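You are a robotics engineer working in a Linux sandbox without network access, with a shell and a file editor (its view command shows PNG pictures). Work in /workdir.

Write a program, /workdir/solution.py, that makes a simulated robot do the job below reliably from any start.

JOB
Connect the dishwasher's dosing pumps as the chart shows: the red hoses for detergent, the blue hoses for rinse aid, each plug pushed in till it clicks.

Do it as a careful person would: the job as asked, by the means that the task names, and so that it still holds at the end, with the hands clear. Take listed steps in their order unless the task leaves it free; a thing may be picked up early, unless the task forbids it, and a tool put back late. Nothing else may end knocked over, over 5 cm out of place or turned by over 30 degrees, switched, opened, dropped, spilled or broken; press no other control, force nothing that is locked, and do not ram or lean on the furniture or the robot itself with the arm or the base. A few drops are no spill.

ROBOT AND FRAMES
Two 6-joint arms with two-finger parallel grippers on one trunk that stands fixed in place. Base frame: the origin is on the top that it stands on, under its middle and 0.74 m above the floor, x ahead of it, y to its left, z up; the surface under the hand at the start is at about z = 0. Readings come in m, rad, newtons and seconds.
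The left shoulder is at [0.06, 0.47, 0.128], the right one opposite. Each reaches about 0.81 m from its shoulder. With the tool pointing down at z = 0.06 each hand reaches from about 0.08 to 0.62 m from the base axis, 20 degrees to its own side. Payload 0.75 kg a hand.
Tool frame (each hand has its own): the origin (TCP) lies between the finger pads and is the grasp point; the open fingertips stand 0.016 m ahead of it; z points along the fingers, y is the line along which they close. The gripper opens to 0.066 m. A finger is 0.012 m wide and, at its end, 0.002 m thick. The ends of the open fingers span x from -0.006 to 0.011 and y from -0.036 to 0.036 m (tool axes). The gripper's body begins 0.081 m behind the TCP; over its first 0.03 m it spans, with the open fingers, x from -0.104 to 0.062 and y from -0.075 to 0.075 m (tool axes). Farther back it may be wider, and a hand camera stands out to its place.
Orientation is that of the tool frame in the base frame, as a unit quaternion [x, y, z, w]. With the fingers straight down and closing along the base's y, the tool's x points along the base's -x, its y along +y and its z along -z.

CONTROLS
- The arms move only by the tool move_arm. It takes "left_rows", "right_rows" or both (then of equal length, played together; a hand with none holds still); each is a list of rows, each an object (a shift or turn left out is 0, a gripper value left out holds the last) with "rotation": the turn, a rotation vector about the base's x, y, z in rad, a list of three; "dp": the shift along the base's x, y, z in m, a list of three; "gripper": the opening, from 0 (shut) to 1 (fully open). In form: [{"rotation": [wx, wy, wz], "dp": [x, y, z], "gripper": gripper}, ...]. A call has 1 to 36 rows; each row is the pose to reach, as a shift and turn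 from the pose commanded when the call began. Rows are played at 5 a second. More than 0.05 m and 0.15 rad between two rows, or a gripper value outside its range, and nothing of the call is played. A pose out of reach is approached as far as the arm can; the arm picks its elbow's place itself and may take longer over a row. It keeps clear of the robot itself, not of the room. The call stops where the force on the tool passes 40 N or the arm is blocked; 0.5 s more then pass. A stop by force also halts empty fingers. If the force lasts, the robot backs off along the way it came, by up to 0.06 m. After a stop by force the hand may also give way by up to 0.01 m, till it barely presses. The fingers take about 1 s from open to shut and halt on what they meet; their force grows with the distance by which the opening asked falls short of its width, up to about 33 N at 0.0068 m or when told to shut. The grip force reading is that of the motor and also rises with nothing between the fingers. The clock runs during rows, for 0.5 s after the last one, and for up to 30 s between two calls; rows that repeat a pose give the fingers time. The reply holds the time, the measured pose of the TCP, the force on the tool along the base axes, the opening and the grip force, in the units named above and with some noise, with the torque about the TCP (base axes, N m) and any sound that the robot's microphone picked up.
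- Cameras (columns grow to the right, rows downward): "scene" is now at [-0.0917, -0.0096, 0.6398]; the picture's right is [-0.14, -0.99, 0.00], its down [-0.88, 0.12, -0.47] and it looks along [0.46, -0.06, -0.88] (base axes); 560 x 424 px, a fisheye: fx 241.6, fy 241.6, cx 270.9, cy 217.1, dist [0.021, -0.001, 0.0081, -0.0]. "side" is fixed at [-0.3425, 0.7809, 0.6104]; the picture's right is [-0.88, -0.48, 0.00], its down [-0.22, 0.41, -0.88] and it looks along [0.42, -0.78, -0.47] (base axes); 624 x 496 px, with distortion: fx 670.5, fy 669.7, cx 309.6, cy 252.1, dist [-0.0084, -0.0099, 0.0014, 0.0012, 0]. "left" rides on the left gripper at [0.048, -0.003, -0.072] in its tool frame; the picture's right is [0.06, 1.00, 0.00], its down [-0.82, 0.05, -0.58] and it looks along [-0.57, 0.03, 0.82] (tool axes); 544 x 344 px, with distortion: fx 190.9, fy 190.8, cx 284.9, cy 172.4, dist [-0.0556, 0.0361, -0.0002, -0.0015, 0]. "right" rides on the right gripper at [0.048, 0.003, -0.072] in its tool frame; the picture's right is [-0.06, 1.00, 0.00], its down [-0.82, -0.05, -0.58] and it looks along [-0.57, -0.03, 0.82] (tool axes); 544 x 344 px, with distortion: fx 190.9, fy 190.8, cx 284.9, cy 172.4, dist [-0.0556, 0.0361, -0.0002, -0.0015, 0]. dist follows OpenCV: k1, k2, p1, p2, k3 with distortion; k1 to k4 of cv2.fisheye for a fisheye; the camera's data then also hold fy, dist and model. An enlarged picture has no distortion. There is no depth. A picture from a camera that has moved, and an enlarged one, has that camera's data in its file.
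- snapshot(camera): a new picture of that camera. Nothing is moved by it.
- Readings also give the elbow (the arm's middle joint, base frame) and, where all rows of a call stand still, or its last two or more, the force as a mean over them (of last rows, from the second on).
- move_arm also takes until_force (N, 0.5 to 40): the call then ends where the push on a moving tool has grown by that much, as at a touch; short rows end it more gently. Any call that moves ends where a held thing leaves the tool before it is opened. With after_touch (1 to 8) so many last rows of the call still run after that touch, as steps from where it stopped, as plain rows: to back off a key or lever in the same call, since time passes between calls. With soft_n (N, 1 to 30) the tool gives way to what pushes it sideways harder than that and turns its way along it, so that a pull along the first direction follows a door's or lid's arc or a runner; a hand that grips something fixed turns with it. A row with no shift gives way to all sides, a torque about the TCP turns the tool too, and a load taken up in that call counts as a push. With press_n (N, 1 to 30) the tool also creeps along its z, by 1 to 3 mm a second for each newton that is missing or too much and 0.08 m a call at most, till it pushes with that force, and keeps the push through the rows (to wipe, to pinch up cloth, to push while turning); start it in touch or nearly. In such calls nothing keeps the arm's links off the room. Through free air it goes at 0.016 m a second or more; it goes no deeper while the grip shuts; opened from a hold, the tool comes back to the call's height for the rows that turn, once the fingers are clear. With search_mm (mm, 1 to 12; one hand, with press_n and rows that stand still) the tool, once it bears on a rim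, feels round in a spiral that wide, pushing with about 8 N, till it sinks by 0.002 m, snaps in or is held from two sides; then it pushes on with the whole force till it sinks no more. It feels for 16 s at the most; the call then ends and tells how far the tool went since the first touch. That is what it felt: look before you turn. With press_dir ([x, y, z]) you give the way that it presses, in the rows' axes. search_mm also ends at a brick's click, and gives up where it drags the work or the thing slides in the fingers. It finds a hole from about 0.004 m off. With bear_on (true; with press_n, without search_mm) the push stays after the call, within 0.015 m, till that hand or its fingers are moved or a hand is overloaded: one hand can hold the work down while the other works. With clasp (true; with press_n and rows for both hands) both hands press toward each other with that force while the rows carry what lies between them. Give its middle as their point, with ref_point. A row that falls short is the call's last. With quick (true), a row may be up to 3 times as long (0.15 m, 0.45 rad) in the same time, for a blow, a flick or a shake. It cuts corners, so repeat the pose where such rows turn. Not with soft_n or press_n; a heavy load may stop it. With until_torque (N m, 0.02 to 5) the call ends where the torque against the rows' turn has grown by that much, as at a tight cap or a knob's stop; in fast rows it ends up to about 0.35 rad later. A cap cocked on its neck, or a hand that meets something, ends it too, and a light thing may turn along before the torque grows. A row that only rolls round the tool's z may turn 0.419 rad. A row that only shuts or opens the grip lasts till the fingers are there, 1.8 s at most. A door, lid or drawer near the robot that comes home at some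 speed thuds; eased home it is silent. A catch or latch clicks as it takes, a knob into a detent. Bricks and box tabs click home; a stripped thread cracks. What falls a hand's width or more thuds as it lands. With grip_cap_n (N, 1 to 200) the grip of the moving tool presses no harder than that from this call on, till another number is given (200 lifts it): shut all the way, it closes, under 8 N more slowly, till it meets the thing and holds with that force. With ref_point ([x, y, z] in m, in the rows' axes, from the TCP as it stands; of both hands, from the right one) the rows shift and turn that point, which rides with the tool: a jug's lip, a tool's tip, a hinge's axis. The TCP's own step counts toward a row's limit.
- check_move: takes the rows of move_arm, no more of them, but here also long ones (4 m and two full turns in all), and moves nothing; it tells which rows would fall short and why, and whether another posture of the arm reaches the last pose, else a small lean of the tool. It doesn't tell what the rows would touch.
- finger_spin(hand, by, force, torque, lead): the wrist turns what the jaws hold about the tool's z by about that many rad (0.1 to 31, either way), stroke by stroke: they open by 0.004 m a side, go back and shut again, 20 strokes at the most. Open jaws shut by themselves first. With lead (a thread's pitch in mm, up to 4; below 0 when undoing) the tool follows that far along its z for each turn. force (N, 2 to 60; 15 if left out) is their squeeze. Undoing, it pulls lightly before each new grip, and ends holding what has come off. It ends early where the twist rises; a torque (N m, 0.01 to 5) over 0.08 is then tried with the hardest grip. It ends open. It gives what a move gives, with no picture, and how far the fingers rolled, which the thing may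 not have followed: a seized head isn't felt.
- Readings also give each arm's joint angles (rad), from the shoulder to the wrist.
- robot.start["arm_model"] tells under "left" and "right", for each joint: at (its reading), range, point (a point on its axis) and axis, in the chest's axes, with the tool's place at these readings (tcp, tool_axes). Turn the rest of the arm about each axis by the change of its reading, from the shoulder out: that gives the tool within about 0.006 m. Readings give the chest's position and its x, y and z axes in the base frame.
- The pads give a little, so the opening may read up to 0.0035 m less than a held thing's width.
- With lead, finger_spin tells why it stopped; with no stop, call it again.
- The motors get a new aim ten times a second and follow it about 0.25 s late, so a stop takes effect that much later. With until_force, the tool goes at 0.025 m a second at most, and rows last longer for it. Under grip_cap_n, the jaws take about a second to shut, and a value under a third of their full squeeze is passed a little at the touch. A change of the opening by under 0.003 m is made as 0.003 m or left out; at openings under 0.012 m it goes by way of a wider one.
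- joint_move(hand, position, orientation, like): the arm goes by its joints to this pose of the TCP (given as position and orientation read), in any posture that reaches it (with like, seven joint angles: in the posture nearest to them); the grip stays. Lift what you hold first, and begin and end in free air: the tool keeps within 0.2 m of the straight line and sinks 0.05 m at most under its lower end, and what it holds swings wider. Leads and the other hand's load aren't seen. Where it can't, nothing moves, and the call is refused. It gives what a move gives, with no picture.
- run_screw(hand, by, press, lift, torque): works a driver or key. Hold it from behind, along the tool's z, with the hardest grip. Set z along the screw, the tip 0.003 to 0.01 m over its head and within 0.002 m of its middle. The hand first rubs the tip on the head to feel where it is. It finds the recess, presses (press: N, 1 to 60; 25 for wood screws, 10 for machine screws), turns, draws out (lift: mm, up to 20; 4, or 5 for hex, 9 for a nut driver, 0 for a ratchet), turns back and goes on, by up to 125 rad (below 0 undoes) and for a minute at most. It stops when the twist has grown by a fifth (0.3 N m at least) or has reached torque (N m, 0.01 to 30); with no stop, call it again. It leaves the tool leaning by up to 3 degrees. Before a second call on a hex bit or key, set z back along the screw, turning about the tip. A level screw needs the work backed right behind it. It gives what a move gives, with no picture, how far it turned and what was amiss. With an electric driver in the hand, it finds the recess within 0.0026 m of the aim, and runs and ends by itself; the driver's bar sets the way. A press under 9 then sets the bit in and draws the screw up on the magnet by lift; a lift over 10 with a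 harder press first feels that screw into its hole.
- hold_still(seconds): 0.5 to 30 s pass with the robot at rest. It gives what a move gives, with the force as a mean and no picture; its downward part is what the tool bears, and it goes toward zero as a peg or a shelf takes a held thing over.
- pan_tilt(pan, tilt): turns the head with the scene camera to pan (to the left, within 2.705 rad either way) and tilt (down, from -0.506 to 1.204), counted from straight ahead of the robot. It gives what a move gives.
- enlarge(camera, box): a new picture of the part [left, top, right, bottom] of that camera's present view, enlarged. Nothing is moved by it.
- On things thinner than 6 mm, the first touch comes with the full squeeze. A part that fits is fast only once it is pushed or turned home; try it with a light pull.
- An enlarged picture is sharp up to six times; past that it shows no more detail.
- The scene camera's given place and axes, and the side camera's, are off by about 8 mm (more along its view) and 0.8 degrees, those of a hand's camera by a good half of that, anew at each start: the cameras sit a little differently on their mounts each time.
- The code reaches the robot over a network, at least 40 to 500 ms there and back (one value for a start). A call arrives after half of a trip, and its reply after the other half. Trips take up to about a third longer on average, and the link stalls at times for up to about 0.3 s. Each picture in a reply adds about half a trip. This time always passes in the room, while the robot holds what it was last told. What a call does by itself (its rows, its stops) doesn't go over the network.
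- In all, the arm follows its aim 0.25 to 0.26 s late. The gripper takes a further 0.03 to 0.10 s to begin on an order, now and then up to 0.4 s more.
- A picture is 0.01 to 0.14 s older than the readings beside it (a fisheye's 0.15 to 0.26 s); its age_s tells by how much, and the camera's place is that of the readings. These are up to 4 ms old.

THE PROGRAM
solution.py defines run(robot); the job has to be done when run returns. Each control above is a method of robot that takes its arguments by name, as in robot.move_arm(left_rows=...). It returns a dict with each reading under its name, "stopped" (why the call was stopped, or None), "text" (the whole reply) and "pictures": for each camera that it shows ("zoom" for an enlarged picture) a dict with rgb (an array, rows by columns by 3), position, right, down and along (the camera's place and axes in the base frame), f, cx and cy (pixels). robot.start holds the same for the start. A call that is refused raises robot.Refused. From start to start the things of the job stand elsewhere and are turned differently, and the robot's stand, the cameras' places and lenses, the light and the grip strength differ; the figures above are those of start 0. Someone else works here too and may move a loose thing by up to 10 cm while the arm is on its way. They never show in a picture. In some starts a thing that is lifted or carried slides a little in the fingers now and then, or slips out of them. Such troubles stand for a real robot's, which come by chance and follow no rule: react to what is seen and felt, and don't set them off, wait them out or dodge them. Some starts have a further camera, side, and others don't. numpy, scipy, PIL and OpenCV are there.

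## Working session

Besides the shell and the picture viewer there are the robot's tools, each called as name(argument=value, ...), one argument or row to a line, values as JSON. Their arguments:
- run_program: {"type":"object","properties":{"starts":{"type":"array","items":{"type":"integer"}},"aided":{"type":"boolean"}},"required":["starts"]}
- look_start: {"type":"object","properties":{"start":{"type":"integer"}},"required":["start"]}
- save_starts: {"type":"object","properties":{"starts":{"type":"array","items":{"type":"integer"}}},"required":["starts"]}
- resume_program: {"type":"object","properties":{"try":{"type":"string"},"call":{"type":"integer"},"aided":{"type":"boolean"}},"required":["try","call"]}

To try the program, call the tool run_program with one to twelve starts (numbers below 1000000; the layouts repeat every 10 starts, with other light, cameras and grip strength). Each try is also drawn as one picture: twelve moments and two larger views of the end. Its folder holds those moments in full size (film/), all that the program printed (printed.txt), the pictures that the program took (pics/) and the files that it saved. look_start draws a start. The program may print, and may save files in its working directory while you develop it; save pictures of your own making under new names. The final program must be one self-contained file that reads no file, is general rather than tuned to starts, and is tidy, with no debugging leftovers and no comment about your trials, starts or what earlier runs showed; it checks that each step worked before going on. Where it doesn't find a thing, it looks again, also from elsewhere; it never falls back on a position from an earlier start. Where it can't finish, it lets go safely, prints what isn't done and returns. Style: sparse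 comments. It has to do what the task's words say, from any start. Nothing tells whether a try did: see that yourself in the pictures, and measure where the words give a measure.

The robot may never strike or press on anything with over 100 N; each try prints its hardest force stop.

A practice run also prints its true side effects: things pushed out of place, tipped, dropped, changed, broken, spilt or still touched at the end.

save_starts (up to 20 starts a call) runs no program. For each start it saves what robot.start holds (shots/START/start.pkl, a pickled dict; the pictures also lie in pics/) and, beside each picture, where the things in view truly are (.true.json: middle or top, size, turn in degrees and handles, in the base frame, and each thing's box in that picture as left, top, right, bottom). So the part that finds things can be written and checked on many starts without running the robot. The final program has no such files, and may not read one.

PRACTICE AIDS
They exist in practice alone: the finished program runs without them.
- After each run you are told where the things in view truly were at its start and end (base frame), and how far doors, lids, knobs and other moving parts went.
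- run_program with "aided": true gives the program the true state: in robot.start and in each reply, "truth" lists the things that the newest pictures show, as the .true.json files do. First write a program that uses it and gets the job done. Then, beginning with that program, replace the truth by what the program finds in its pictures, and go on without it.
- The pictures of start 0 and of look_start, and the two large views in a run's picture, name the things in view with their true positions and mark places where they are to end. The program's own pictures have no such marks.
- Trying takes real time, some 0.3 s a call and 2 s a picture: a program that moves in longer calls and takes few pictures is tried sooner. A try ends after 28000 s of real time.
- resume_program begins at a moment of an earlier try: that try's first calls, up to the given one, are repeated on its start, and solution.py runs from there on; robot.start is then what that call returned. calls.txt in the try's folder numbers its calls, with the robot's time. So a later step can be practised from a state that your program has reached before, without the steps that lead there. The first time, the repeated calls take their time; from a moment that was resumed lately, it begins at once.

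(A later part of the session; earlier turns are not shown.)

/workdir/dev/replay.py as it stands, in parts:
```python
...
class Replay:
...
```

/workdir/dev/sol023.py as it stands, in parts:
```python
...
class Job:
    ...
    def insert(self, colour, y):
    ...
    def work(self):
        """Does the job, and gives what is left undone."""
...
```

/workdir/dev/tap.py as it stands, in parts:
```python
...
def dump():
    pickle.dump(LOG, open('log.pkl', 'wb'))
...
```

```bash
cd /workdir && cat src/f_job.py
```

```text
GAP = 0.38
ENTERED, LATCHED, SEATED = 0.004, 0.0125, 0.014
SIGHT_BIAS = 0.0009 * Z
HEAD_BOXES = ([85, 110, 290, 335], [250, 110, 455, 335])
SIDES = {"red": 1, "blue": -1}
Task = namedtuple("Task", "cost colour plug course port")

# Ways to hold, as tilt, roll and twist: the skewed ones reach nearer to the shoulder.
PLUG_HOLDS = np.radians([(35, 0, 0), (31, 0, 0), (42, 0, 0), (33, 10, 0), (33, 10, 12), (33, 15, 20), (40, 10, 12)])
HOSE_HOLDS = np.radians([(35, 0, 0), (17, 0, 0), (0, 0, 0), (25, 10, 15)])
FINGERTIP = np.array([0.0087, 0, 0.0154])
HAND_CORNERS = np.array([[-0.104, 0, -0.081], [-0.03, 0.075, -0.081], [-0.03, -0.075, -0.081], [0.07, 0.04, -0.081],
                         [0.07, -0.04, -0.081], [0.05, 0, -0.2], [0, 0.02, 0.01], [0, -0.02, 0.01]])

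# Where to seek a plug, as (limit, spacing) on its six axes.
SEEK_LYING = ([(0.016, 0.002), (0.016, 0.002), 0, 0, 0, (0.15, 0.05)],
              [(0.016, 0.002), (0.016, 0.002), 0, (0.26, 0.26), (0.24, 0.08), (0.3, 0.06)])
SEEK_HELD = ([0] * 6, [(0.004, 0.001), (0.001, 0.001), (0.002, 0.001), 0, (0.08, 0.04), 0],
             [(0.012, 0.0015), (0.001, 0.001), (0.005, 0.001), (0.2, 0.2), (0.3, 0.06), 0])
SEEK_IN_PORT = ([(0.009, 0.0015), (0.002, 0.001), (0.002, 0.002), (0.39, 0.13), (0.1, 0.1), 0],)


def grasp(tilt, roll, twist, below):
    """The hand's pose in the frame of what it takes, its lower fingertip so far below the middle."""
    axes = turn(twist * Z) @ turn(roll * X) @ facing(0, tilt)
    return pose(np.array([-0.008, 0, 0.012 * abs(roll) - below]) - axes @ FINGERTIP, axes)


def clears_rig(tool):
    x, y, z = apply(tool, HAND_CORNERS).T
    return not ((x > 0.002) & (abs(y) < 0.39) & (z < 0.152)).any()


def seated(y, depth=SEATED):
    return pose([depth - PLUG_HALF, y, PORT_Z])


def links(colour):
    ports = [y for _, y in CHART[colour]]
    return ports[:2], ports[2:]


def loop(a, b):
    """Roughly where a hose comes to lie between two ports."""
    angles = np.linspace(0, np.pi, 40)
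    depth = np.sqrt((HOSE_LENGTH / 2.2)**2 - ((a - b) / 2)**2)
    return np.column_stack([-0.034 - depth * np.sin(angles)**0.7, (a + b) / 2 + (a - b) / 2 * np.cos(angles)])


def nearness(places, place, width):
    return np.exp(-((np.reshape(places, (-1, 2)) - place)**2).sum(1).min(initial=1) / width**2)


class Job:
    def __init__(self, robot):
        self.robot = robot
        self.hands = {"red": Hand(robot, "left"), "blue": Hand(robot, "right")}
        self.done = set()
        self.snags = []

    def park(self, hand):
        home = pose([0.2, hand.arm.hinges[0, 1], 0.3], facing(0, 0.3))
        for _ in range(3):
            over = moved(hand.pose, max(0, 0.14 - hand.pose[2, 3]) * np.array([-0.2, 0, 1]))
            if hand.go(over, inverse(hand.rig) @ home):
                break

    def head_pictures(self):
        return [Picture(self.robot.enlarge(camera="scene", box=box)["pictures"]["zoom"]) for box in HEAD_BOXES]

    def find_rig(self):
        for pan, tilt in ((0, 1.15), (0.1, 1.08), (-0.1, 1.2)):
            self.robot.pan_tilt(pan=pan, tilt=tilt)
            whole = Picture(self.robot.snapshot(camera="scene")["pictures"]["scene"])
            fit = find_rig_from_head(whole, self.head_pictures())
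            if fit.share > 0.4:
                self.head_view, rig, along = fit.view, whole.camera @ fit.view, whole.camera[:3, 2]
                for hand in self.hands.values():
                    hand.rig = pose(rig[:3, 3] - along * rig[2, 3] / along[2], turn(heading(rig) * Z))
                return True
        return False

    def line_up(self, colour):
        """Sets a hand's readings right by sights of its own fingers and of its pump."""
        hand, pump = self.hands[colour], np.array([0, np.mean([y for _, y in CHART[colour][1:3]]), 0.065])

        def fingers(aside):
            over = pose([-0.15, pump[1] + aside, 0.2], facing(0, -0.2))
            return hand.go(over, moved(over, -0.11 * Z), gripper=1) and hand.find_fingers()

        def sight(back, aside, doubt):
            hand.go(pose([-back, pump[1] + aside, 0.03 + 0.8 * back], facing(0, 0.6)), within=0.008)
            return hand.find_rig([hand.shoot(), hand.shoot(pump, 0.6)], pump, doubt)

        found = (any(fingers(aside) for aside in (0, 0.04, -0.04, 0.08))
                 and any(sight(0.11, aside, 0.02) and sight(0.06, 0, 0.003) for aside in (0, 0.02, -0.02)))
        self.park(hand)
        return found

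    def plan_from_hand(self, colour):
        hand = self.hands[colour]
        hand.go(pose([-0.18, SIDES[colour] * 0.15, 0.28], facing(0, 0)), gripper=1, within=0.005)
        plan = Plan([hand.shoot(), hand.shoot(np.array([-0.1, SIDES[colour] * 0.2, 0]), 0.7)], hand.view)
        self.park(hand)
        return plan

    def hoses(self, plan, colour):
        """The unfinished hoses, each as its two ends, its course, and the port that its first end sits in."""
        begun = [y for link in links(colour) for y in link if self.done & set(link) == {y}]
        count = sum(y not in self.done for _, y in CHART[colour])
        ends = [seated(y) for y in begun] + [plug for _, plug in plan.plugs(colour, count)]
        if len(ends) < 2:
            return []
        return [(ends[i], ends[j], course, begun[i] if i < len(begun) else None)
                for (i, j), (cost, course) in plan.pairs(colour, ends).items() if cost < 80 and j >= len(begun)]

    def tasks(self, plan, colours):
        """What could be done next, the most promising first."""
        hoses = [(colour, *hose) for colour in colours for hose in self.hoses(plan, colour)]
        loops = [loop(*link) for colour in COLOURS for link in links(colour) if set(link) <= self.done]
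        tasks = []
        for colour, a, b, course, taken in hoses:
            others = [hose for hose in hoses if hose[3] is not course]
            lying = np.concatenate([np.zeros((0, 2))] + loops + [hose[3] for hose in others])
            shoulder = apply(inverse(self.hands[colour].rig), self.hands[colour].arm.hinges[0])[:2]
            for link in links(colour):
                if taken in link:
                    tasks.append(Task(-3, colour, b, course[::-1], link[1 - link.index(taken)]))
                if taken is not None or self.done & set(link):
                    continue
                covers = sum(nearness(loop(*link), end[:2, 3], 0.03) for hose in others for end in hose[1:3])
                astray = abs(np.mean(link) - (a[1, 3] + b[1, 3]) / 2)
                for end, mate, way in ((a, b, course), (b, a, course[::-1])):
                    port = max(link) if end[1, 3] > mate[1, 3] else min(link)
                    carry, spread = seated(port)[:2, 3] - end[:2, 3], unit(mate[:2, 3] - end[:2, 3])
                    swung = mate[:2, 3] + 0.4 * carry + 0.045 * spread
                    cramped = np.clip((0.21 - np.linalg.norm(swung - shoulder)) / 0.03, 0, 1)
                    cost = 0.2 * covers + 5 * astray + 0.3 * nearness(lying, swung, 0.03) + 0.3 * cramped
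                    tasks.append(Task(cost, colour, end, way, port))
        return sorted(tasks, key=lambda task: task.cost + 2 * plan.crowding(task.plug) + self.snagged(task.plug))

    def snagged(self, plug):
        """How often a plug has given trouble where it lies."""
        return sum(np.linalg.norm(place - plug[:2, 3]) < 0.025 for place in self.snags)

    def hold_for(self, colour, thing, ways=PLUG_HOLDS, below=0.0058):
        hand = self.hands[colour]
        for tilt, roll, twist in ways * [1, SIDES[colour], SIDES[colour]]:
            hold = grasp(tilt, roll, twist, below)
            if clears_rig(thing @ hold) and hand.reaches(*self.descent(hand, thing @ hold), thing @ hold):
                return hold
        return None

    def descent(self, hand, goal):
        over = moved(goal, (0.12 - goal[2, 3]) * Z)
        return moved(hand.pose, difference(over, hand.pose) / 2), over, moved(goal, 0.03 * Z)

    def step(self, plan, tasks):
        """Connects one plug, or else draws the most promising one to where it can be taken."""
        for task in (task for task in tasks if task.cost < tasks[0].cost + 0.4):
            snags = self.snagged(task.plug)
            clear = snags % 2 == 1 if plan.crowding(task.plug) > 0.12 else snags % 3 < 2
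            hold = self.hold_for(task.colour, task.plug) if clear else None
            if hold is not None:
                break
        else:
            task = tasks[0]
        hand = self.hands[task.colour]
        if hold is None:
            self.draw_clear(plan, task)
        elif self.pick(task, hold):
            self.connect(plan, task)
        if task.port not in self.done:
            self.snags.append(task.plug[:2, 3])
        self.let_go(hand)
        self.park(hand)

    def connect(self, plan, task):
        hand = self.hands[task.colour]
        if plan.cover(task.plug, (-20, 35), (11, 24)) + plan.cover(task.plug, (16, 35), (0, 11)) > 0.05:
            hand.go(moved(hand.pose, apply(task.plug, [-0.035, 0, 0.003]) - task.plug[:3, 3]), pace=0.01)
        if self.insert(task.colour, task.port):
            self.done.add(task.port)
        elif hand.arm.width > 0.01 and hand.depth < ENTERED:
            self.set_down(plan, task)
        else:
            self.let_go(hand)
            self.secure(task.colour, task.port)

    def free_spot(self, plan, task, near, least=0):
        """A place close to near where the plug would lie clear of the hoses and within reach."""
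        hand = self.hands[task.colour]
        spots = np.stack(np.meshgrid(np.arange(-0.18, -0.055, 0.01), near[1] + np.arange(-0.15, 0.15, 0.01), 0), -1)
        spots = spots.reshape(-1, 3)
        clearance = plan.clearance(np.vstack([apply(task.plug, 0.012 * X)[:2], task.course[:24]]))
        room = np.min([plan.at(clearance, spots + x * X) for x in (-0.03, -0.01, 0.01, 0.03)], 0)
        placed, away = apply(hand.rig, spots)[:, :2], np.linalg.norm(spots[:, :2] - near, axis=1)
        shortfalls = [0.035 - room, 0.24 - np.linalg.norm(placed - hand.arm.hinges[0, :2], axis=1),
                      0.17 - np.linalg.norm(placed, axis=1), least - away,
                      np.linalg.norm(spots[:, :2] - task.course[-1], axis=1) - 0.7 * HOSE_LENGTH]
        return spots[np.argmin(away + 5 * np.clip(shortfalls, 0, None).sum(0))]

    def draw_clear(self, plan, task):
        """Takes the hose close behind a plug that can't be taken, and draws the plug to a free spot."""
        hand, course, plug = self.hands[task.colour], task.course, task.plug[:3, 3] * [1, 1, 0]
        for i in range(3, len(course) // 2, 2):
            ahead = unit(course[i - 2] - course[i + 2])
            yaw = (np.arctan2(ahead[1], ahead[0]) + np.pi / 2) % np.pi - np.pi / 2
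            part = pose([*course[i], 0], turn(yaw * Z))
            hold = self.hold_for(task.colour, part, HOSE_HOLDS, 0.002) if plan.crowding(part) < 0.05 else None
            if hold is not None:
                break
        else:
            return
        if not (hand.go(*self.descent(hand, part @ hold), gripper=0.45, within=0.004) and hand.land(part @ hold, 0.002)):
            return
        hand.arm.grip(0)
        if 0.002 < hand.arm.width < 0.01:
            grip, back = hand.pose, 0.03 * np.append(-ahead, 0) * (plan.crowding(task.plug) > 0.05)
            swing = np.clip(-heading(task.plug), -0.6, 0.6) * (i < 12) * Z
            goal = nudge(np.append(self.free_spot(plan, task, plug[:2], 0.04) - plug, swing), plug) @ grip
            hand.go(moved(grip, back + 0.008 * Z), moved(goal, 0.015 * Z), moved(goal, 0.002 * Z), pace=0.012)

    def pick(self, task, hold):
        hand = self.hands[task.colour]
        if not hand.go(*self.descent(hand, task.plug @ hold), gripper=GAP + 0.2 * abs(hold[0, 1]), within=0.004):
            return False
        plug = hand.find_plug(task.colour, task.plug, SEEK_LYING)
        return plug is not None and self.close_on(task.colour, plug, hold)

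    def close_on(self, colour, plug, hold):
        hand = self.hands[colour]
        if not hand.go(moved(plug @ hold, 0.006 * Z), within=0.002):
            return False
        plug = hand.find_plug(colour, plug, SEEK_LYING)
        if plug is None or not hand.land(plug @ hold, 0.0012):
            return False
        hand.arm.grip(0)
        held = inverse(hand.pose) @ plug
        axis = unit(held[:3, 0] * [1, 0, 1])
        hand.held = pose(held[:3, 3] * [1, 0, 1], np.column_stack([axis, Y, np.cross(axis, Y)]))
        return self.check_grip(colour)

    def check_grip(self, colour):
        """Measures how the plug sits in the fingers, and tells whether it can be pushed home so."""
        hand = self.hands[colour]
        plug = hand.find_plug(colour, hand.plug, SEEK_HELD) if 0.012 < hand.arm.width < 0.0165 else None
        if plug is None:
            return False
        hand.held = inverse(hand.pose) @ plug
        return 0.48 < np.arcsin(hand.held[2, 0]) < 0.9 and apply(inverse(hand.held), FINGERTIP)[0] < -0.001

    def insert(self, colour, y):
        hand, port, aside = self.hands[colour], np.array([0, y, PORT_Z]), np.zeros(3)

        def at(depth):
            return moved(seated(y, depth), np.append(SIGHT_BIAS + aside, lean * X)) @ inverse(hand.held)

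        def sight(doubt):
            return self.check_grip(colour) and hand.find_rig([hand.shoot(port + 0.018 * Z, 0.6)], port, doubt)

        start = hand.pose
        for lean in np.sign(y) * np.radians([0, 10, 20, 30, 40]):
            lifted = moved(start, [min(0, at(-0.024)[0, 3] - start[0, 3]), 0, 0.06])
            way = lifted, moved(at(-0.024), 0.03 * Z), at(-0.024)
            if hand.reaches(*way):
                break
        hand.go(*way, within=0.004, pace=0.02)
        if hand.arm.stopped or not sight(0.004):
            return False
        for attempt in range(8):
            aside = 0.0008 * (attempt > 1) * turn(2.4 * attempt * X) @ Z
            hand.go(at(-0.014), within=0.0015)
            if not sight(0.0015):
                return False
            hand.go(at(-0.003), within=0.0007)
            if self.push(hand, at):
                return True
            if hand.depth > LATCHED:
                break
        return False

    def push(self, hand, at):
        """Pushes along the port's axis, harder while the plug sticks, till it clicks."""
        force, hand.arm.clicked = 0, False
        for _ in range(25):
            before = hand.depth
            hand.press(at(before + 0.0015), force)
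            if hand.arm.clicked:
                hand.press(at(hand.depth), 12)
                break
            if hand.depth - before < 0.0008:
                force += 4 if hand.depth > ENTERED else 2
            if hand.arm.stopped or force > (28 if hand.depth > ENTERED else 10):
                break
        hand.arm.relax()
        return hand.arm.clicked

    def secure(self, colour, y):
        """Looks at a port from close by, and pushes home a plug that stands out of it."""
        hand, port = self.hands[colour], np.array([0, y, PORT_Z])
        hold = self.hold_for(colour, seated(y), PLUG_HOLDS[[0, 3, 5]] * [1, 1, 0], 0.005)
        for _ in range(0 if hold is None else 3):
            near = seated(y, 0.006) @ hold
            hand.go(moved(near, 0.05 * Z - 0.01 * X), moved(near, 0.022 * Z - 0.01 * X), gripper=GAP, within=0.003)
            if not hand.find_rig([hand.shoot(port + 0.018 * Z, 0.6)], port, 0.004):
                continue
            plug = hand.find_plug(colour, seated(y, 0.008), SEEK_IN_PORT)
            self.done.discard(y)
            if plug is None:
                break
            if apply(plug, PLUG_HALF * X)[0] > LATCHED:
                self.done.add(y)
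                break
            if self.close_on(colour, plug, hold):
                lean = turn_vector(hand.plug[:3, :3])[0] * X
                self.push(hand, lambda depth: moved(seated(y, depth), np.append(SIGHT_BIAS, lean)) @ inverse(hand.held))
            self.let_go(hand)

    def let_go(self, hand):
        if hand.arm.width < 0.9 * GAP * 0.066:
            hand.arm.grip(GAP)
            hand.go(moved(hand.pose, 0.01 * Z - 0.025 * hand.pose[:3, 2]), pace=0.015)
        hand.held = None

    def set_down(self, plan, task):
        hand = self.hands[task.colour]
        down = pose(self.free_spot(plan, task, hand.plug[:2, 3]) + (PLUG_Z + 0.002) * Z) @ inverse(hand.held)
        back = moved(hand.pose, min(0, -0.015 - hand.depth) * X)
        if hand.go(back, moved(down, 0.04 * Z), moved(down, 0.008 * Z), pace=0.015):
            hand.land(down, 0.003)

    def inspect(self):
        for colour, hand in self.hands.items():
            for _, y in CHART[colour]:
                self.secure(colour, y)
                hand.go(moved(hand.pose, 0.03 * Z))
            self.park(hand)

    def missing(self):
        return [f"{colour} {name}" for colour in CHART for name, y in CHART[colour] if y not in self.done]

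    def work(self):
        """Does the job, and gives what is left undone."""
        for hand in self.hands.values():
            self.park(hand)
        if not (self.find_rig() and all(self.line_up(colour) for colour in COLOURS)):
            return "nothing is connected, the pumps could not be made out"
        idle = 0
        for _ in range(40):
            plan = Plan(self.head_pictures(), self.head_view)
            tasks = self.tasks(plan, COLOURS)
            for colour in COLOURS:
                if not tasks and any(y not in self.done for _, y in CHART[colour]):
                    plan = self.plan_from_hand(colour)
                    tasks = self.tasks(plan, [colour])
            if tasks:
                self.step(plan, tasks)
                continue
            self.inspect()
            idle += 1
            if not self.missing() or idle > 2:
                break
        if self.missing():
            return "no plug is home in " + ", ".join(self.missing())
        plan = Plan(self.head_pictures(), self.head_view)
        for colour in COLOURS:
            if set(plan.pairs(colour, [seated(y) for _, y in CHART[colour]])) != {(0, 1), (2, 3)}:
                return f"the {colour} hoses don't seem to run as the chart shows"
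        return None


def run(robot):
    job = Job(robot)
    try:
        undone = job.work()
    except robot.Refused as refusal:
        undone = f"a call was refused ({refusal}); open ports: " + ", ".join(job.missing())
        for hand in job.hands.values():
            job.let_go(hand)
            job.park(hand)
    print("Not done: " + undone if undone else "All eight plugs are clicked in as the chart shows.")
```

```bash
cd /workdir && cat dev/q10.py && echo ------- && cat dev/q11.py && echo ------ && cat dev/q8.py && echo ----- && cat dev/dbg.py dev/tap.py dev/ds.py dev/replay.py dev/st.py dev/m.py dev/lg.sh
```

```text
import sys; sys.path.insert(0,'dev')
from q8 import *
from bundle import bundle,seg
np.set_printoptions(precision=2,suppress=True,linewidth=200)
N=np.zeros(3)
def model(P,y0,view):
    side=np.sign(y0); colour=RED if side>0 else BLUE; E=[]
    kind='c' if abs(y0)>0.3 else 'p' if abs(y0)>0.1 else 'b'
    mid={'c':0.33*side,'p':0.172*side,'b':0}[kind]; face={'c':colour,'p':WHITE,'b':DARK}[kind]
    g=lambda k:P[kind+k]
    for y in {'c':[mid],'p':[mid-.027,mid+.027],'b':[-.03,.03]}[kind]:
        st=(GREY if face is DARK else face)-DARK
        E+=[seg([g('lx'),y-.02,g('l0')],[g('lx'),y+.02,g('l0')],-Z,st,20),seg([g('lx'),y-.02,g('l1')],[g('lx'),y+.02,g('l1')],Z,st,20)]
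        c=np.array([g('rx'),y,g('rz')])
        E.append(ring_edges(c,g('r0'),GREY-DARK,24))
        if kind!='p': E.append(ring_edges(c,g('r1'),face-GREY,24))
        if kind=='b':
            E+=[seg([g('lx'),y-.018,g('t0')],[g('lx'),y+.018,g('t0')],-Z,DARK-WHITE,18),seg([g('lx'),y-.018,g('t1')],[g('lx'),y+.018,g('t1')],Z,DARK-WHITE,18)]
    for s in (1,-1): E.append(seg([g('sx'),mid+s*g('sy'),0.007],[g('sx'),mid+s*g('sy'),0.06],s*Y,N if kind=='p' else TABLE-face,36))
    if kind=='c': E.append(seg([g('lx'),mid-.04,g('w')],[g('lx'),mid+.04,g('w')],-Z,colour-WHITE,30))
    if kind=='p': E.append(ring_edges(np.array([g('ox'),mid,g('oz')]),g('or'),WHITE-colour,64))
    return np.concatenate(E)
P={}
for k,sy in (('c',.05),('p',.054),('b',.062)):
    P.update({k+'lx':0,k+'l0':.0556,k+'l1':.0684,k+'rx':0,k+'rz':.04,k+'r0':.0039,k+'r1':.0047,k+'sx':.003,k+'sy':sy})
P.update(bt0=.058,bt1=.0664,cw=.0869,pox=-.0076,poz=.1009); P['por']=.0259
def hide(d):
    v=d['tool_view']@d['held']
    hose=apply(v,[[-.024,.005,0.003],[-.024,-.005,0.003],[-.05,-.008,-.03],[-.05,.008,-.03]])
    return behind([apply(d['tool_view'],o) for o in finger_outlines(d['width'])]+[plug_outline(v),hose])
if __name__=='__main__':
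  for kind,sel in (('c',lambda y:abs(y)>.3),('p',lambda y:.1<abs(y)<.3),('b',lambda y:abs(y)<.1)):
    GG=[]
    for d in G:
        if not sel(d['around'][1]): continue
        if d['s']==5 and d['i']>130 and d['i']<300: continue
        e=err(d['after']@d['held'],d['truth'],d['s'])/1000; p=moved(d['after'],-e*0+0)
        GG.append(dict(shots=[(Picture(load(f)),d['around'][1]) for f in (d['files'][0],d['prev'])],view=d['tool_view']@inverse(moved(d['after'],-e)),pivot=(p@d['held'])[:3,3],spread=[.0004]*3+[.03]*3,step=np.r_[-e,0,0,0],hidden=hide(d),d=d))
    free=[k for k in P if k[0]==kind and k not in('pr1',)]
    P=bundle(GG,model,P,free,[.012,.008,.008,.005,.005,.004,.003,.003],psig=0.002)
    S=np.array([g['step'] for g in GG]); print(kind,len(GG),S.mean(0)*1000,S.std(0)*1000)
    ims=[]
    for g in GG[::max(1,len(GG)//3)][:3]:
        p,a=g['shots'][0]; v=g['view']@nudge(g['step'],g['pivot']); k=1.2
        im=cv2.resize((255*(p.rgb/255)**0.6).astype('u1'),None,fx=k,fy=k,interpolation=cv2.INTER_CUBIC)
        for u in (p.pixels(apply(v,model(P,a,v)[:,0]))+0.5)*k-0.5: cv2.circle(im,tuple(np.round(u*16).astype(int)),10,(0,255,0),-1,cv2.LINE_AA,4)
        ims.append(im[::-1,::-1])
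    montage(ims,3,f'pics/k{kind}.png')
  pickle.dump(P,open('dev/q10.pkl','wb'))
  cv2.imwrite('pics/a.png',np.vstack([cv2.imread(f'pics/k{k}.png') for k in 'cpb']))
-------
import sys; sys.path.insert(0,'dev')
from q10 import *
import functools
P=pickle.load(open('dev/q10.pkl','rb'))
for k in 'cpb': P.update({k+'lx':0,k+'l0':.0556,k+'l1':.0685,k+'rx':0,k+'rz':.04,k+'r0':.00396,k+'r1':.00474,k+'sx':.003})
P.update(cw=.0868,pox=-.007,poz=.1011,bt0=.058,bt1=.0664,csy=.0497,psy=.05355,bsy=.0619)
pic=functools.lru_cache(999)(lambda f:Picture(load(f)))
def base(y0):
    side=np.sign(y0); colour=RED if side>0 else BLUE
    y,half,z,face=(side*.33,.045,.0017,colour) if abs(y0)>.3 else (side*.172,.05,.003,WHITE) if abs(y0)>.1 else (0,.057,.002,DARK)
    return line_edges([0.001, y - half, z], [0.001, y + half, z], -Z, TABLE - face)
def runv(name,edges_of,both,rot=3):
    rows=[]; last=None
    for d in G:
        if d['s']==5 and 130<d['i']<300: continue
        y=d['around'][1]; pose0=d['pose']
        if d['doubt']<0.002 and last is not None: pose0=moved(d['reading'],last)
        view=d['tool_view']@inverse(pose0); E=edges_of(y,pose0); pics=[pic(d['files'][0])]+[pic(d['prev'])]*both; doubt=d['doubt']; tcp=pose0[:3,3]; h=hide(d); far=.08-tcp[0]
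        steps = step_grid((doubt / 2, doubt / 4), *[(2 * doubt, min(0.01 * far, doubt / 3))] * 2, 0, 0, 0)
        start = search_view(pics[0], E, view, tcp, steps, 1.3, h)
        f=fit_view(pics,lambda _:E,view,tcp,[doubt]*3+[rot*doubt]*3,[0.015, 0.01, 0.007, 0.005, 0.003],h,start)
        after=inverse(f.view)@d['tool_view']; last=difference(after,d['reading']); p=after@d['held']
        T=min((t for t in d['truth'] if 'plug' in t['name']),key=lambda t:abs(t['centre'][1]-.02-y)+abs(t['centre'][2]-.04))
        rows.append([abs(y),doubt,*err(p,d['truth'],d['s']),np.degrees(np.arcsin(p[2,0]))-(T['tilt']-90)*(1 if abs(T['yaw']+90)<45 else -1),f.share,f.count])
    R=np.array(rows); print(name)
    for n,m in (('can',R[:,0]>.3),('pump',(R[:,0]>.1)&(R[:,0]<.3)),('block',R[:,0]<.1)):
        m&=R[:,1]<.002; print('  ',n,m.sum(),R[m,2:6].mean(0),R[m,2:6].std(0),R[m,2:5].min(0),R[m,2:5].max(0),R[m,6:].min(0))
if __name__=='__main__':
  runv('old',lambda y,p:RIG_EDGES[abs(RIG_EDGES[:,0,1]-p[1,3])<1.3*(.08-p[0,3])],0)
  runv('new',lambda y,p:model(P,y,None),0)
  runv('new both',lambda y,p:model(P,y,None),1)
  runv('new+base both',lambda y,p:np.concatenate([model(P,y,None),base(y)]),1)
  runv('new both rot1.5',lambda y,p:model(P,y,None),1,1.5)
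  runv('new both rot6',lambda y,p:model(P,y,None),1,6)
------
import sys,pickle; sys.path.insert(0,'dev')
from util import *
from sol import *
np.set_printoptions(precision=1,suppress=True,linewidth=200)
D=sum((pickle.load(open(f'dev/d023_{s}.pkl','rb')) for s in (0,5,6,9)),[])
G=[d for d in D if d['kind']=='rig' and d['held'] is not None]
def err(p,truth,s):
    x0=0.25 if s==6 else 0.3
    T=[t for t in truth if 'plug' in t['name']]; t=min(T,key=lambda t:np.linalg.norm(np.array(t['centre'])-[x0,.02,0]-p[:3,3]))
    return (p[:3,3]+[x0,.02,0]-t['centre'])*1000
if __name__=='__main__':
  for s in (0,5,6,9):
    L=pickle.load(open(f'runs/023_start{s}/log.pkl','rb'))
    for d in G:
        if d['s']!=s or d['doubt']>0.002: continue
        e=err(d['after']@d['held'],d['truth'],s); side=d['side']
        rd=lambda r:pose(r[side+'_position'],Rotation.from_quat(r[side+'_orientation']).as_matrix())
        k=d['i']
        while L[k][0]!='move_arm': k-=1
        Es=[]; r0=rd(L[k][2])
        for j in range(d['i']+1,d['i']+9):
            if L[j][0]!='move_arm': break
            p=moved(d['after'],difference(rd(L[j][2]),r0))@d['held']
            if apply(p,.024*X)[0]<0.001: Es.append(err(p,L[j][2]['truth'],s))
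        print(s,side[0],d['around'][1],'sight',e,'then',len(Es),np.mean(Es,0) if Es else '', 'diff',np.mean(Es,0)-e if Es else '')
-----
import io, functools, traceback
OUT = io.StringIO(); SHORT = []
def P(*a): print(f'[{len(LOG)-1}]', *a, file=OUT)
_fit = fit_view; LAST = {}; KEEP = []
def fit_view(pictures, edges_of, *a, **k):
    f = _fit(pictures, edges_of, *a, **k); LAST['fit'] = f
    im = overlay(pictures[-1], f.view, edges_of(f.view))[::-1, ::-1, ::-1]
    cv2.imwrite(f'ov_{len(LOG)-1:03d}.jpg', im)
    return f
def truth_near(hand, p):
    try:
        T = [t for t in hand.robot.last.get('truth', []) if 'plug' in t['name']]
        q = apply(hand.rig, p[:3, 3]); t = min(T, key=lambda t: np.linalg.norm(q - t['centre']))
        return f"truth {t['centre']} {t['yaw']+90} {t['tilt']}"
    except Exception: return ''
def wrap(cls, name, after):
    f = getattr(cls, name)
    @functools.wraps(f)
    def g(self, *a, **k):
        r = f(self, *a, **k); after(self, r, *a, **k); return r
    setattr(cls, name, g)
def tipof(h): 
    p = h.pose @ h.held; t = apply(p, PLUG_HALF * X); y = min((y for c in CHART.values() for _, y in c), key=lambda y: abs(y - t[1]))
    return (t - [0, y, PORT_Z]) * 1000
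def a_go(h, r, *goals, **k):
    P(' go', h.side, goals[-1][:3, 3] * 1000, 'miss', difference(h.pose, goals[-1])[:3] * 1000, 'F', h.arm.force, r, h.arm.stopped or '', h.robot.last.get('heard', ''), '' if h.held is None else f'tip {tipof(h)}')
wrap(Hand, 'go', a_go)
wrap(Hand, 'find_fingers', lambda h, r: P('fingers', r, ff(LAST['fit'])))
wrap(Hand, 'find_rig', lambda h, r, *a: P('rig', r, h.error * 1000, ff(LAST['fit']), '' if h.held is None else f'tip {tipof(h)}'))
wrap(Hand, 'find_plug', lambda h, r, *a: P('plug', None if r is None else mm(r) + truth_near(h, r), ff(LAST['fit'])))
wrap(Job, 'check_grip', lambda j, r, c: P('grip', r, j.hands[c].arm.width, apply(inverse(j.hands[c].held), FINGERTIP) * 1000, np.degrees(turn_vector((grasp(0.61, 0, 0, 0) @ j.hands[c].held)[:3, :3])), f"{LAST['fit'].share:.2f}"))
def tr(h):
    try:
        t = apply(h.plug, PLUG_HALF * X); y = min((y for c in CHART.values() for _, y in c), key=lambda y: abs(y - t[1]))
        T = [t for t in h.robot.last['truth'] if 'plug' in t['name']]; x0 = 0.3 if h.rig[0, 3] > 0.275 else 0.25
        t = min(T, key=lambda t: np.linalg.norm(np.array(t['centre']) - [x0 - 0.024, y + 0.02, 0.04]))
        e = (h.plug[:3, 3] - np.array(t['centre']) + [x0, 0.02, 0]) * 1000
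        return f"T{(np.array(t['centre']) - [x0 - 0.024, y + 0.02, 0.04]) * 1000} {t['yaw'] + 90:.0f} {t['tilt'] - 90} E{e}"
    except Exception: return ''
wrap(Hand, 'press', lambda h, r, g, f: P('  press', f, tipof(h), tr(h), h.arm.force, h.robot.last.get('heard', ''), h.arm.stopped or ''))
wrap(Hand, 'reaches', lambda h, r, *g: P('  reaches', r, mm(g[-1])[:24], '' if r else h.robot.last['text'][22:150]))
CUR = {}
def a_tasks(j, r, plan, colours):
    CUR['im'] = np.ascontiguousarray(plan.rgb.astype('u1')); CUR['n'] = len(LOG) - 1
    P('TASKS', [(round(float(t.cost), 2), round(float(plan.crowding(t.plug)), 2), t.colour[0], str(t.plug[:2, 3] * 1000), t.port) for t in r[:5]])
    cv2.imwrite(f"plan_{CUR['n']:03d}.jpg", CUR['im'][::-1, ::-1, ::-1]); SHORT.append(f"|{CUR['n']}")
def arrow(a, b, colour):
    px = lambda p: tuple(np.round(1000 * (np.asarray(p)[:2] - Plan.CORNER)[::-1]).astype(np.int32))
    cv2.arrowedLine(CUR['im'], px(a), px(b), colour, 2); cv2.imwrite(f"plan_{CUR['n']:03d}.jpg", CUR['im'][::-1, ::-1, ::-1])
wrap(Job, 'tasks', a_tasks)
wrap(Job, 'free_spot', lambda j, r, plan, t, *a: (arrow(t.plug[:3, 3], r, (255, 255, 0)), P('SPOT', r * 1000)))
wrap(Job, 'pick', lambda j, r, t, h: (arrow(t.plug[:3, 3], [0, t.port], (0, 255, 0)), P('PICK', r, mm(t.plug), t.port), SHORT.append(f'{t.port}' + ('' if r else ' NOPICK'))))
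wrap(Job, 'draw_clear', lambda j, r, plan, t: (P('DRAW', mm(t.plug), j.hands[t.colour].arm.width), SHORT.append(f'draw{t.port}')))
wrap(Plan, 'plugs', lambda p, r, c, n: P('plugs', c, [(round(float(a), 2), str(q[:2, 3] * 1000), round(np.degrees(heading(q)))) for a, q in r]))
wrap(Plan, 'trace', lambda p, r, *a: P('trace', [round(float(c)) for c, _ in r]))
wrap(Job, 'push', lambda j, r, h, at: (P('PUSH', r), SHORT.append('+' if r else 'j' if h.depth > ENTERED else 'm')))
wrap(Job, 'insert', lambda j, r, *a: (P('INSERT', r), SHORT.append('' if r else ' NOINS')))
wrap(Job, 'hold_for', lambda j, r, *a: (P('HOLD', None if r is None else np.degrees(turn_vector(r[:3, :3] @ facing(0, 0).T))), SHORT.append('~' if r is not None and abs(r[2, 1]) > 0.05 else '')))
wrap(Job, 'secure', lambda j, r, c, y: (P('SECURE', y, y in j.done), SHORT.append('.' if y in j.done else f' s{y}!')))
wrap(Job, 'plan_from_hand', lambda j, r, c: SHORT.append(' HANDPLAN'))
wrap(Job, 'find_rig', lambda j, r: P('HEADRIG', r, ff(LAST['fit'])))
_init = Job.__init__
def init(self, robot):
    global JOB; JOB = self; _init(self, robot)
Job.__init__ = init
_run = run
def run(robot):
    try: _run(Tap(robot))
    except Exception: traceback.print_exc(file=OUT); print(traceback.format_exc()[-600:])
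    finally:
        dump(); open('dbg.txt', 'w').write(OUT.getvalue()); print(''.join(x if x[:1] != '|' else x + ':' for x in SHORT)[-900:])


import pickle, time
np.set_printoptions(precision=1, suppress=True, linewidth=200)
LOG = []
class Tap:
    def __init__(self, robot):
        self._r = robot; self.start = robot.start; self.Refused = robot.Refused; self.last = robot.start
        LOG.append(('start', {}, {k: v for k, v in robot.start.items() if k != 'pictures'}))
    def __getattr__(self, name):
        f = getattr(self._r, name)
        def call(**kw):
            r = f(**kw); self.last = r
            LOG.append((name, kw, {k: v for k, v in r.items() if k != 'pictures'}))
            return r
        return call
def dump():
    pickle.dump(LOG, open('log.pkl', 'wb'))
def ori(yaw, tilt):
    return turn(Z*np.radians(yaw)) @ turn(-Y*np.radians(tilt)) @ np.diag([-1., 1, -1])
def overlay(pic,view,edges,k=1,gamma=0.7):
    im=cv2.resize((255*(pic.rgb/255)**gamma).astype('u1'),None,fx=k,fy=k,interpolation=cv2.INTER_CUBIC)
    for u,v in (pic.pixels(apply(view,edges[:,0]))+0.5)*k-0.5:
        if abs(u)<5000 and abs(v)<5000: cv2.circle(im,(int(u*16),int(v*16)),8,(0,255,0),-1,cv2.LINE_AA,4)
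    return im
def mm(f): return f'{f[:3,3]*1000}{np.degrees(turn_vector(f[:3,:3]))}'
def ff(f): return f'(share {f.share:.2f} n {f.count:.0f} sd {f.doubt[:3]*1000}{np.degrees(f.doubt[3:])})'
import sys,pickle,importlib; sys.path.insert(0,'dev')
from replay import *
run=sys.argv[1]; S=importlib.import_module('sol'+run)
fr=S.Hand.find_rig; fp=S.Hand.find_plug
for s in sys.argv[2:]:
    R=Replay(f'runs/{run}_start{s}'); D=[]
    def find_rig(h,pictures,around,doubt):
        d=dict(kind='rig',s=int(s),run=run,i=R.i,files=[R.pics[R.i-k] for k in range(len(pictures))][::-1],prev=R.pics.get(R.i-1),around=around,doubt=doubt,view=h.view,held=h.held,tool_view=h.tool_view,width=h.arm.width,truth=R.last.get('truth'),pose=h.pose,side=h.side,reading=S.inverse(h.rig)@h.arm.tool)
        d['out']=fr(h,pictures,around,doubt); d['after']=h.pose; D.append(d); return d['out']
    def find_plug(h,colour,guess,searches):
        o=fp(h,colour,guess,searches)
        D.append(dict(kind='plug',s=int(s),run=run,i=R.i,file=R.pics[R.i],colour=colour,guess=guess,out=o,view=h.view,held=h.held,tool_view=h.tool_view,width=h.arm.width,truth=R.last.get('truth'),pose=h.pose,fingers=h.fingers())); return o
    S.Hand.find_rig=find_rig; S.Hand.find_plug=find_plug
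    try: S.Job(R).work()
    except Exception as e: print('ended',R.i,repr(e))
    pickle.dump(D,open(f'dev/d{run}_{s}.pkl','wb')); print(s,len(D),R.i,len(R.L))
import sys,pickle,glob; sys.path.insert(0,'/workdir/dev')
from util import load
class Replay:
    class Refused(Exception): pass
    def __init__(s,d):
        s.L=pickle.load(open(d+'/log.pkl','rb')); fs=sorted(glob.glob(d+'/pics/*.png'))
        s.start=dict(s.L[0][2],pictures={f.split('_')[-1][:-4]:load(f) for f in fs if '/000_' in f})
        fs=[f for f in fs if '/000_' not in f]; s.i=0
        s.pics=dict(zip([i for i,l in enumerate(s.L) if l[0] in('snapshot','enlarge')],fs))
    def reply(s,i):
        r=dict(s.L[i][2])
        if i in s.pics: r['pictures']={s.pics[i].split('_')[-1][:-4]:load(s.pics[i])}
        return r
    def __getattr__(s,name):
        def call(**kw):
            s.i+=1; assert s.L[s.i][0]==name,(s.i,name,s.L[s.i][0]); s.last=s.reply(s.i); return s.last
        return call
import sys,re,glob,numpy as np
np.set_printoptions(precision=1,suppress=True,linewidth=200)
f=lambda s:np.array(s.split(),float)
for d in sorted(sum((glob.glob(f'runs/{a}_start*') for a in sys.argv[1:]),[])):
    rows=[]; port=None
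    for l in open(d+'/dbg.txt'):
        if ' PICK ' in l: port=l.split()[-1]
        m=re.search(r'press (\d+) \[(.*?)\] T\[(.*?)\] (\S+) (\S+) E\[(.*?)\] \[(.*?)\] (\w*)',l)
        if m: rows.append((int(m[1]),f(m[2]),f(m[3]),float(m[4]),float(m[5]),f(m[6]),f(m[7]),m[8]))
        if ' PUSH ' in l and rows:
            E=np.array([r[5] for r in rows if r[2][0]<9] or [[0,0,0]]); sn=[r for r in rows if r[7]=='snap']
            print(d[-6:],port.rjust(6),l.split()[-1][0],'n',len(rows),'E',E.mean(0),'maxF',max(r[0] for r in rows),int(min(r[6][0] for r in rows)),'pitch',[int(r[4]) for r in rows if r[2][0]>4][:7],'end',rows[-1][1],rows[-1][2][0]); rows=[]
import sys,glob; sys.path.insert(0,'dev')
from util import *
fs=[]; d=None
for a in sys.argv[2:]:
    if '_start' in a: d='runs/'+a; continue
    if '-' in a and a[0].isdigit():
        lo,hi=map(int,a.split('-')); fs+=[f for f in sorted(glob.glob(d+'/ov_*.jpg')) if lo<=int(f[-7:-4])<=hi]
    elif a[0]=='p': fs+=sorted(glob.glob(d+'/plan_*.jpg')) if a=='p' else glob.glob(d+f'/plan_{int(a[1:]):03d}.jpg')
    elif a[0]=='r': fs+=glob.glob(d+f'/pics/{int(a[1:]):03d}_*.png')
    else: fs+=glob.glob(d+f'/ov_{int(a):03d}.jpg')
ims=[]
for f in fs:
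    im=cv2.imread(f)[...,::-1]
    if 'plan' in f: im=cv2.resize(im[:400,80:920],None,fx=0.65,fy=0.65,interpolation=cv2.INTER_AREA)
    im=np.ascontiguousarray(im); cv2.putText(im,f.split('start')[1].replace('.jpg',''),(4,14),0,0.5,(255,255,0)); ims.append(im)
montage(ims,int(sys.argv[1]),'pics/a.png')
#!/bin/bash
# lg.sh RUN FROM TO
awk -v a=$2 -v b=$3 '{n=substr($1,2)+0; if(n>=a&&n<=b)print}' runs/$1/dbg.txt | grep -vE "plugs |trace " | sed -E 's/ sd \[[^]]*\]\[[^]]*\]//; s/ +/ /g; s/go (right|left) //; s/\[ /[/g; s/ True *$//' | cut -c1-${4:-170}
```

View /workdir/start0/pics/000_scene.png

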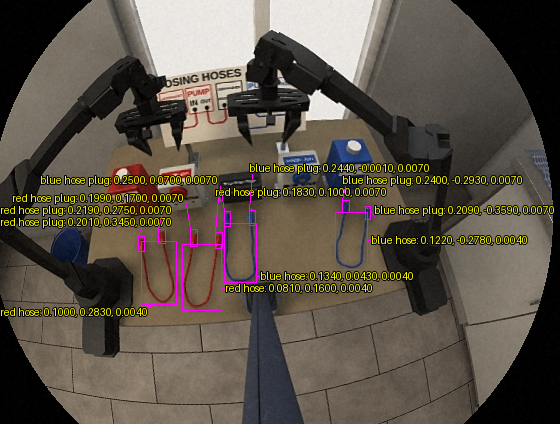

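```bash
cd /workdir && ls runs/023_start9 | head -80 | tr '\n' ' '; cat runs/023_start9/printed.txt | tail -5; grep -n "TASKS\|plugs \|trace" runs/023_start9/dbg.txt | tail -30 | cut -c1-220; cat dev/util.py
```

```text
calls.txt dbg.txt film film.png log.pkl ov_006.jpg ov_009.jpg ov_012.jpg ov_015.jpg ov_019.jpg ov_022.jpg ov_025.jpg ov_031.jpg ov_033.jpg ov_036.jpg ov_039.jpg ov_040.jpg ov_043.jpg ov_044.jpg ov_075.jpg ov_077.jpg ov_081.jpg ov_084.jpg ov_085.jpg ov_087.jpg ov_088.jpg ov_104.jpg ov_105.jpg ov_134.jpg ov_137.jpg ov_142.jpg ov_145.jpg ov_146.jpg ov_148.jpg ov_149.jpg ov_178.jpg ov_181.jpg ov_184.jpg ov_187.jpg ov_188.jpg ov_191.jpg ov_192.jpg ov_220.jpg ov_222.jpg ov_226.jpg ov_229.jpg ov_230.jpg ov_234.jpg ov_235.jpg ov_266.jpg ov_268.jpg ov_272.jpg ov_275.jpg ov_276.jpg ov_279.jpg ov_280.jpg ov_306.jpg ov_308.jpg ov_311.jpg ov_314.jpg ov_315.jpg ov_318.jpg ov_319.jpg ov_354.jpg ov_355.jpg ov_359.jpg ov_360.jpg ov_364.jpg ov_365.jpg ov_370.jpg ov_372.jpg ov_373.jpg ov_378.jpg ov_379.jpg ov_383.jpg ov_384.jpg ov_389.jpg ov_390.jpg ov_397.jpg ov_398.jpg Not done: no plug is home in red OUTLET, red IN, blue OUTLET
|28:-0.145+|71:-0.33m+|130:-0.199+|173:-0.03+|216:0.03+|262:0.145+|303:0.33+|345: HANDPLAN|350:. s0.199!......|402: HANDPLAN|407:. s0.199!......|459: HANDPLAN|463: s0.33! s0.199!.. s-0.33!...
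274:[262] trace [908, 7, 126]
275:[262] trace [798, 4]
276:[262] trace [221]
277:[262] plugs blue []
278:[262] TASKS [(-3.0, 0.0, 'r', '[-31. 185.]', 0.145), (0.62, 0.0, 'r', '[-230.  266.]', 0.33), (0.88, 0.01, 'r', '[-175.   95.]', 0.199)]
317:[303] plugs red [(1.0, '[-229.  266.]', 36), (0.91, '[-172.   96.]', -6)]
318:[303] trace [4]
319:[303] plugs blue []
320:[303] TASKS [(0.44, 0.0, 'r', '[-229.  266.]', 0.33), (0.72, 0.17, 'r', '[-172.   96.]', 0.199)]
361:[345] plugs red [(0.79, '[-11. 348.]', 0)]
362:[345] trace [679]
363:[345] plugs blue []
364:[345] TASKS []
367:[350] plugs red [(0.78, '[-11. 154.]', 6)]
368:[350] trace [1634]
369:[350] TASKS []
430:[402] plugs red [(0.79, '[-11. 348.]', 0)]
431:[402] trace [679]
432:[402] plugs blue []
433:[402] TASKS []
436:[407] plugs red [(0.79, '[-11. 155.]', 0)]
437:[407] trace [1595]
438:[407] TASKS []
500:[459] plugs red [(0.79, '[-11. 348.]', 0)]
501:[459] trace [682]
502:[459] plugs blue []
503:[459] TASKS []
506:[463] plugs red [(0.78, '[-11. 157.]', 6)]
507:[463] trace [1402]
508:[463] TASKS []
import json, cv2, numpy as np
def load(path):
    d=json.load(open(path.replace('.png','.json')))
    p={k:(np.array(v) if isinstance(v,list) else v) for k,v in d.items()}
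    p['rgb']=cv2.imread(path)[...,::-1].copy()
    return p
def ray(p,uv):
    uv=np.atleast_2d(np.array(uv,float))
    x=(uv[:,0]-p['cx'])/p['f']; y=(uv[:,1]-p['cy'])/p.get('fy',p['f'])
    return x[:,None]*p['right']+y[:,None]*p['down']+p['along']
def hit(p,uv,axis,val):
    d=ray(p,uv); t=(val-p['position'][axis])/d[:,axis]
    return p['position']+t[:,None]*d
def montage(ims,cols,path,size=None):
    if size: ims=[cv2.resize(i,size,interpolation=cv2.INTER_AREA) for i in ims]
    h=max(i.shape[0] for i in ims); w=max(i.shape[1] for i in ims)
    rows=-(-len(ims)//cols); M=np.zeros((rows*h,cols*w,3),np.uint8)
    for k,i in enumerate(ims):
        if i.ndim==2: i=np.dstack([i]*3)
        M[k//cols*h:k//cols*h+i.shape[0],k%cols*w:k%cols*w+i.shape[1]]=i
    cv2.imwrite(path,M[...,::-1])
```

```bash
cd /workdir && python3 dev/m.py 3 023_start9 p
```

```text
(no output)
```

View /workdir/pics/a.png

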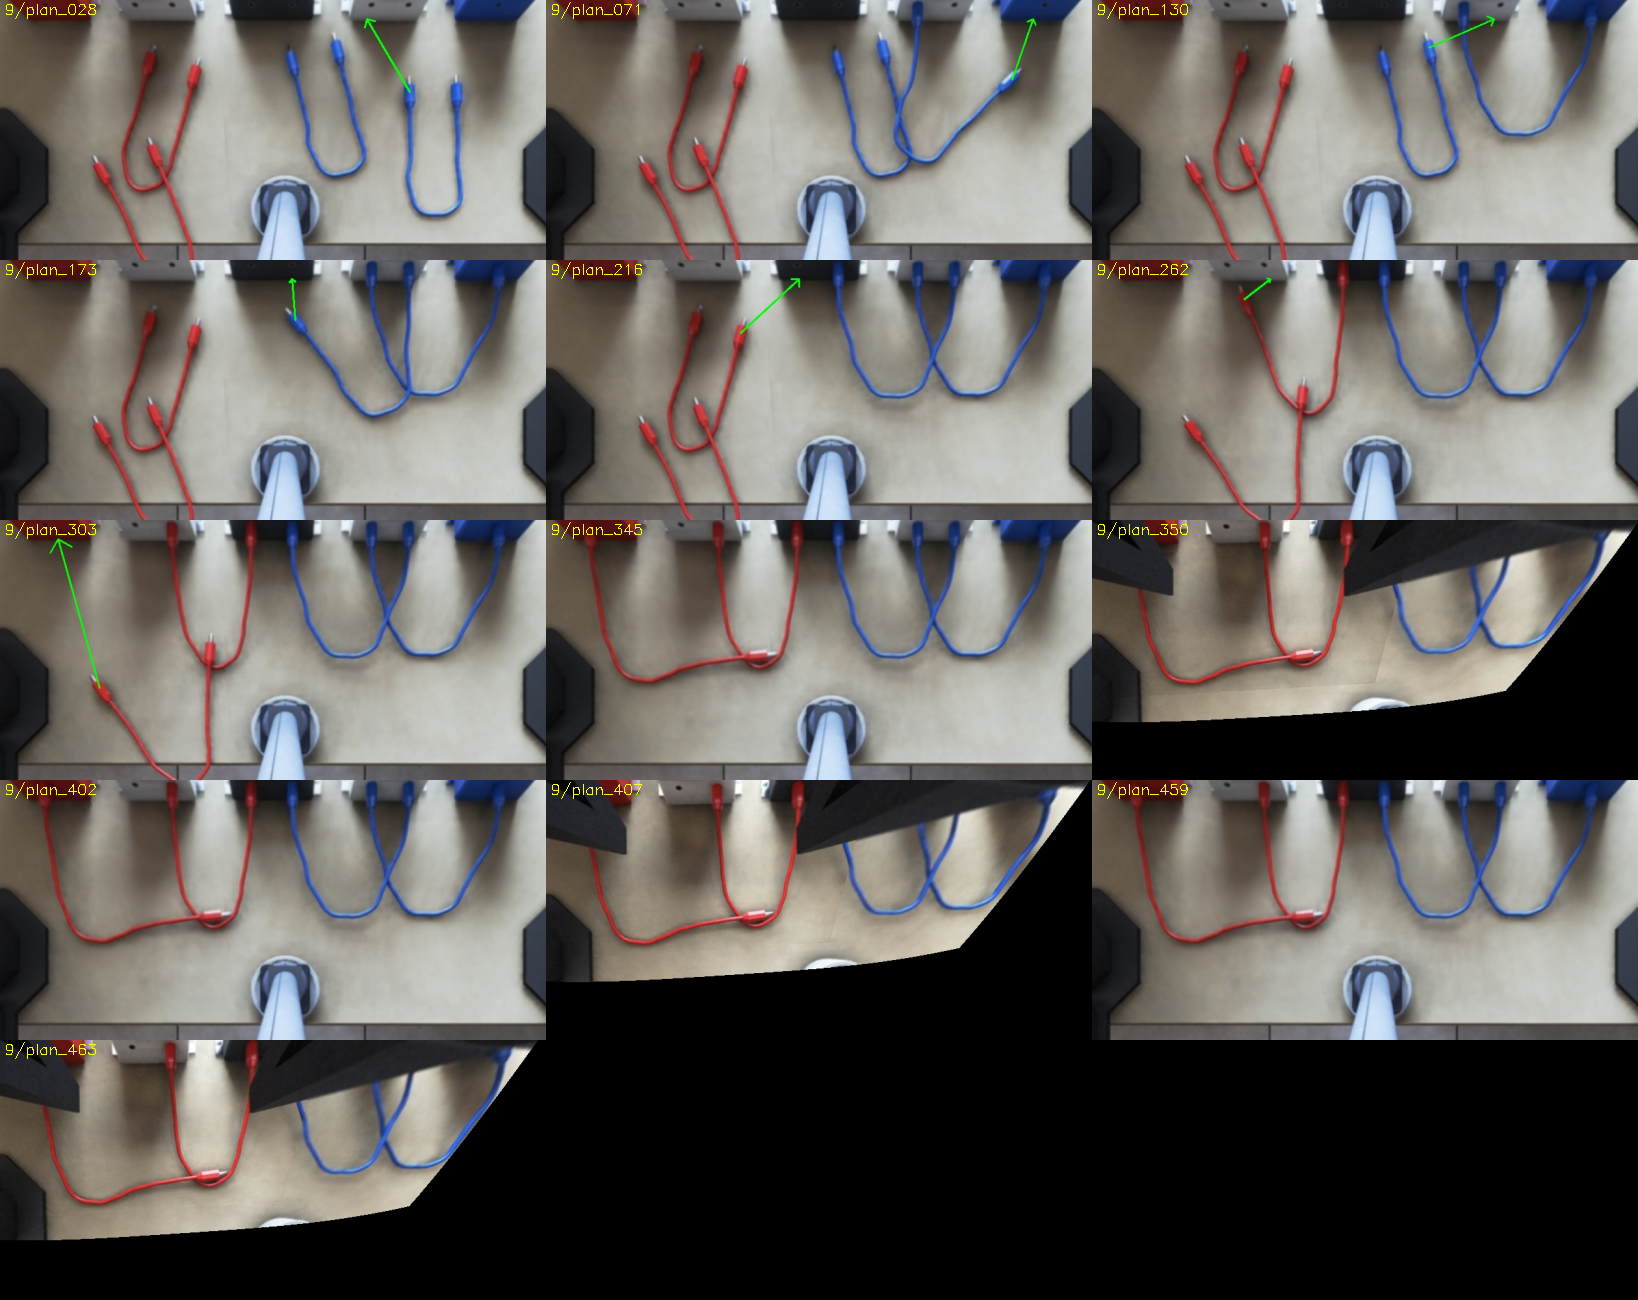

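```bash
cd /workdir && cat > dev/ds2.py <<'EOF'
import sys,pickle,importlib; sys.path.insert(0,'dev')
from replay import *
run=sys.argv[1]; S=importlib.import_module('sol'+run)
ts=S.Job.tasks
for s in sys.argv[2:]:
    R=Replay(f'runs/{run}_start{s}'); D=[]
    def tasks(j,plan,colours):
        D.append(dict(s=int(s),run=run,i=R.i,rgb=plan.rgb.astype('u1'),view=plan.view,done=set(j.done),colours=list(colours),truth=R.last.get('truth'),rig={c:h.rig for c,h in j.hands.items()}))
        return ts(j,plan,colours)
    S.Job.tasks=tasks
    try: S.Job(R).work()
    except Exception as e: print('ended',R.i,repr(e))
    pickle.dump(D,open(f'dev/p{run}_{s}.pkl','wb')); print(s,len(D),R.i,len(R.L))
EOF
(python3 dev/ds2.py 023 0 5 & python3 dev/ds2.py 023 6 9; wait); ls runs | tr '\n' ' '
```

```text
6 9 413 414
9 13 516 517
0 9 438 439
5 11 645 646
002_start0 003_start0 003_start1 003_start2 003_start3 003_start4 003_start5 003_start6 003_start7 003_start8 003_start9 004_start0 005_start0 006_start0 007_start0 007_start13 007_start27 008_start0 009_start0 009_start13 009_start17 009_start26 009_start35 009_start8 010_start0 011_start0 012_start0 013_start0 014_start20 014_start21 014_start22 014_start23 014_start24 014_start25 014_start28 014_start29 014_start36 014_start37 015_start0 015_start1 015_start2 015_start5 016_start0 017_start0 018_start0 019_start2 020_start0 020_start5 020_start6 020_start9 021_start0 022_start0 023_start0 023_start5 023_start6 023_start9 
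```

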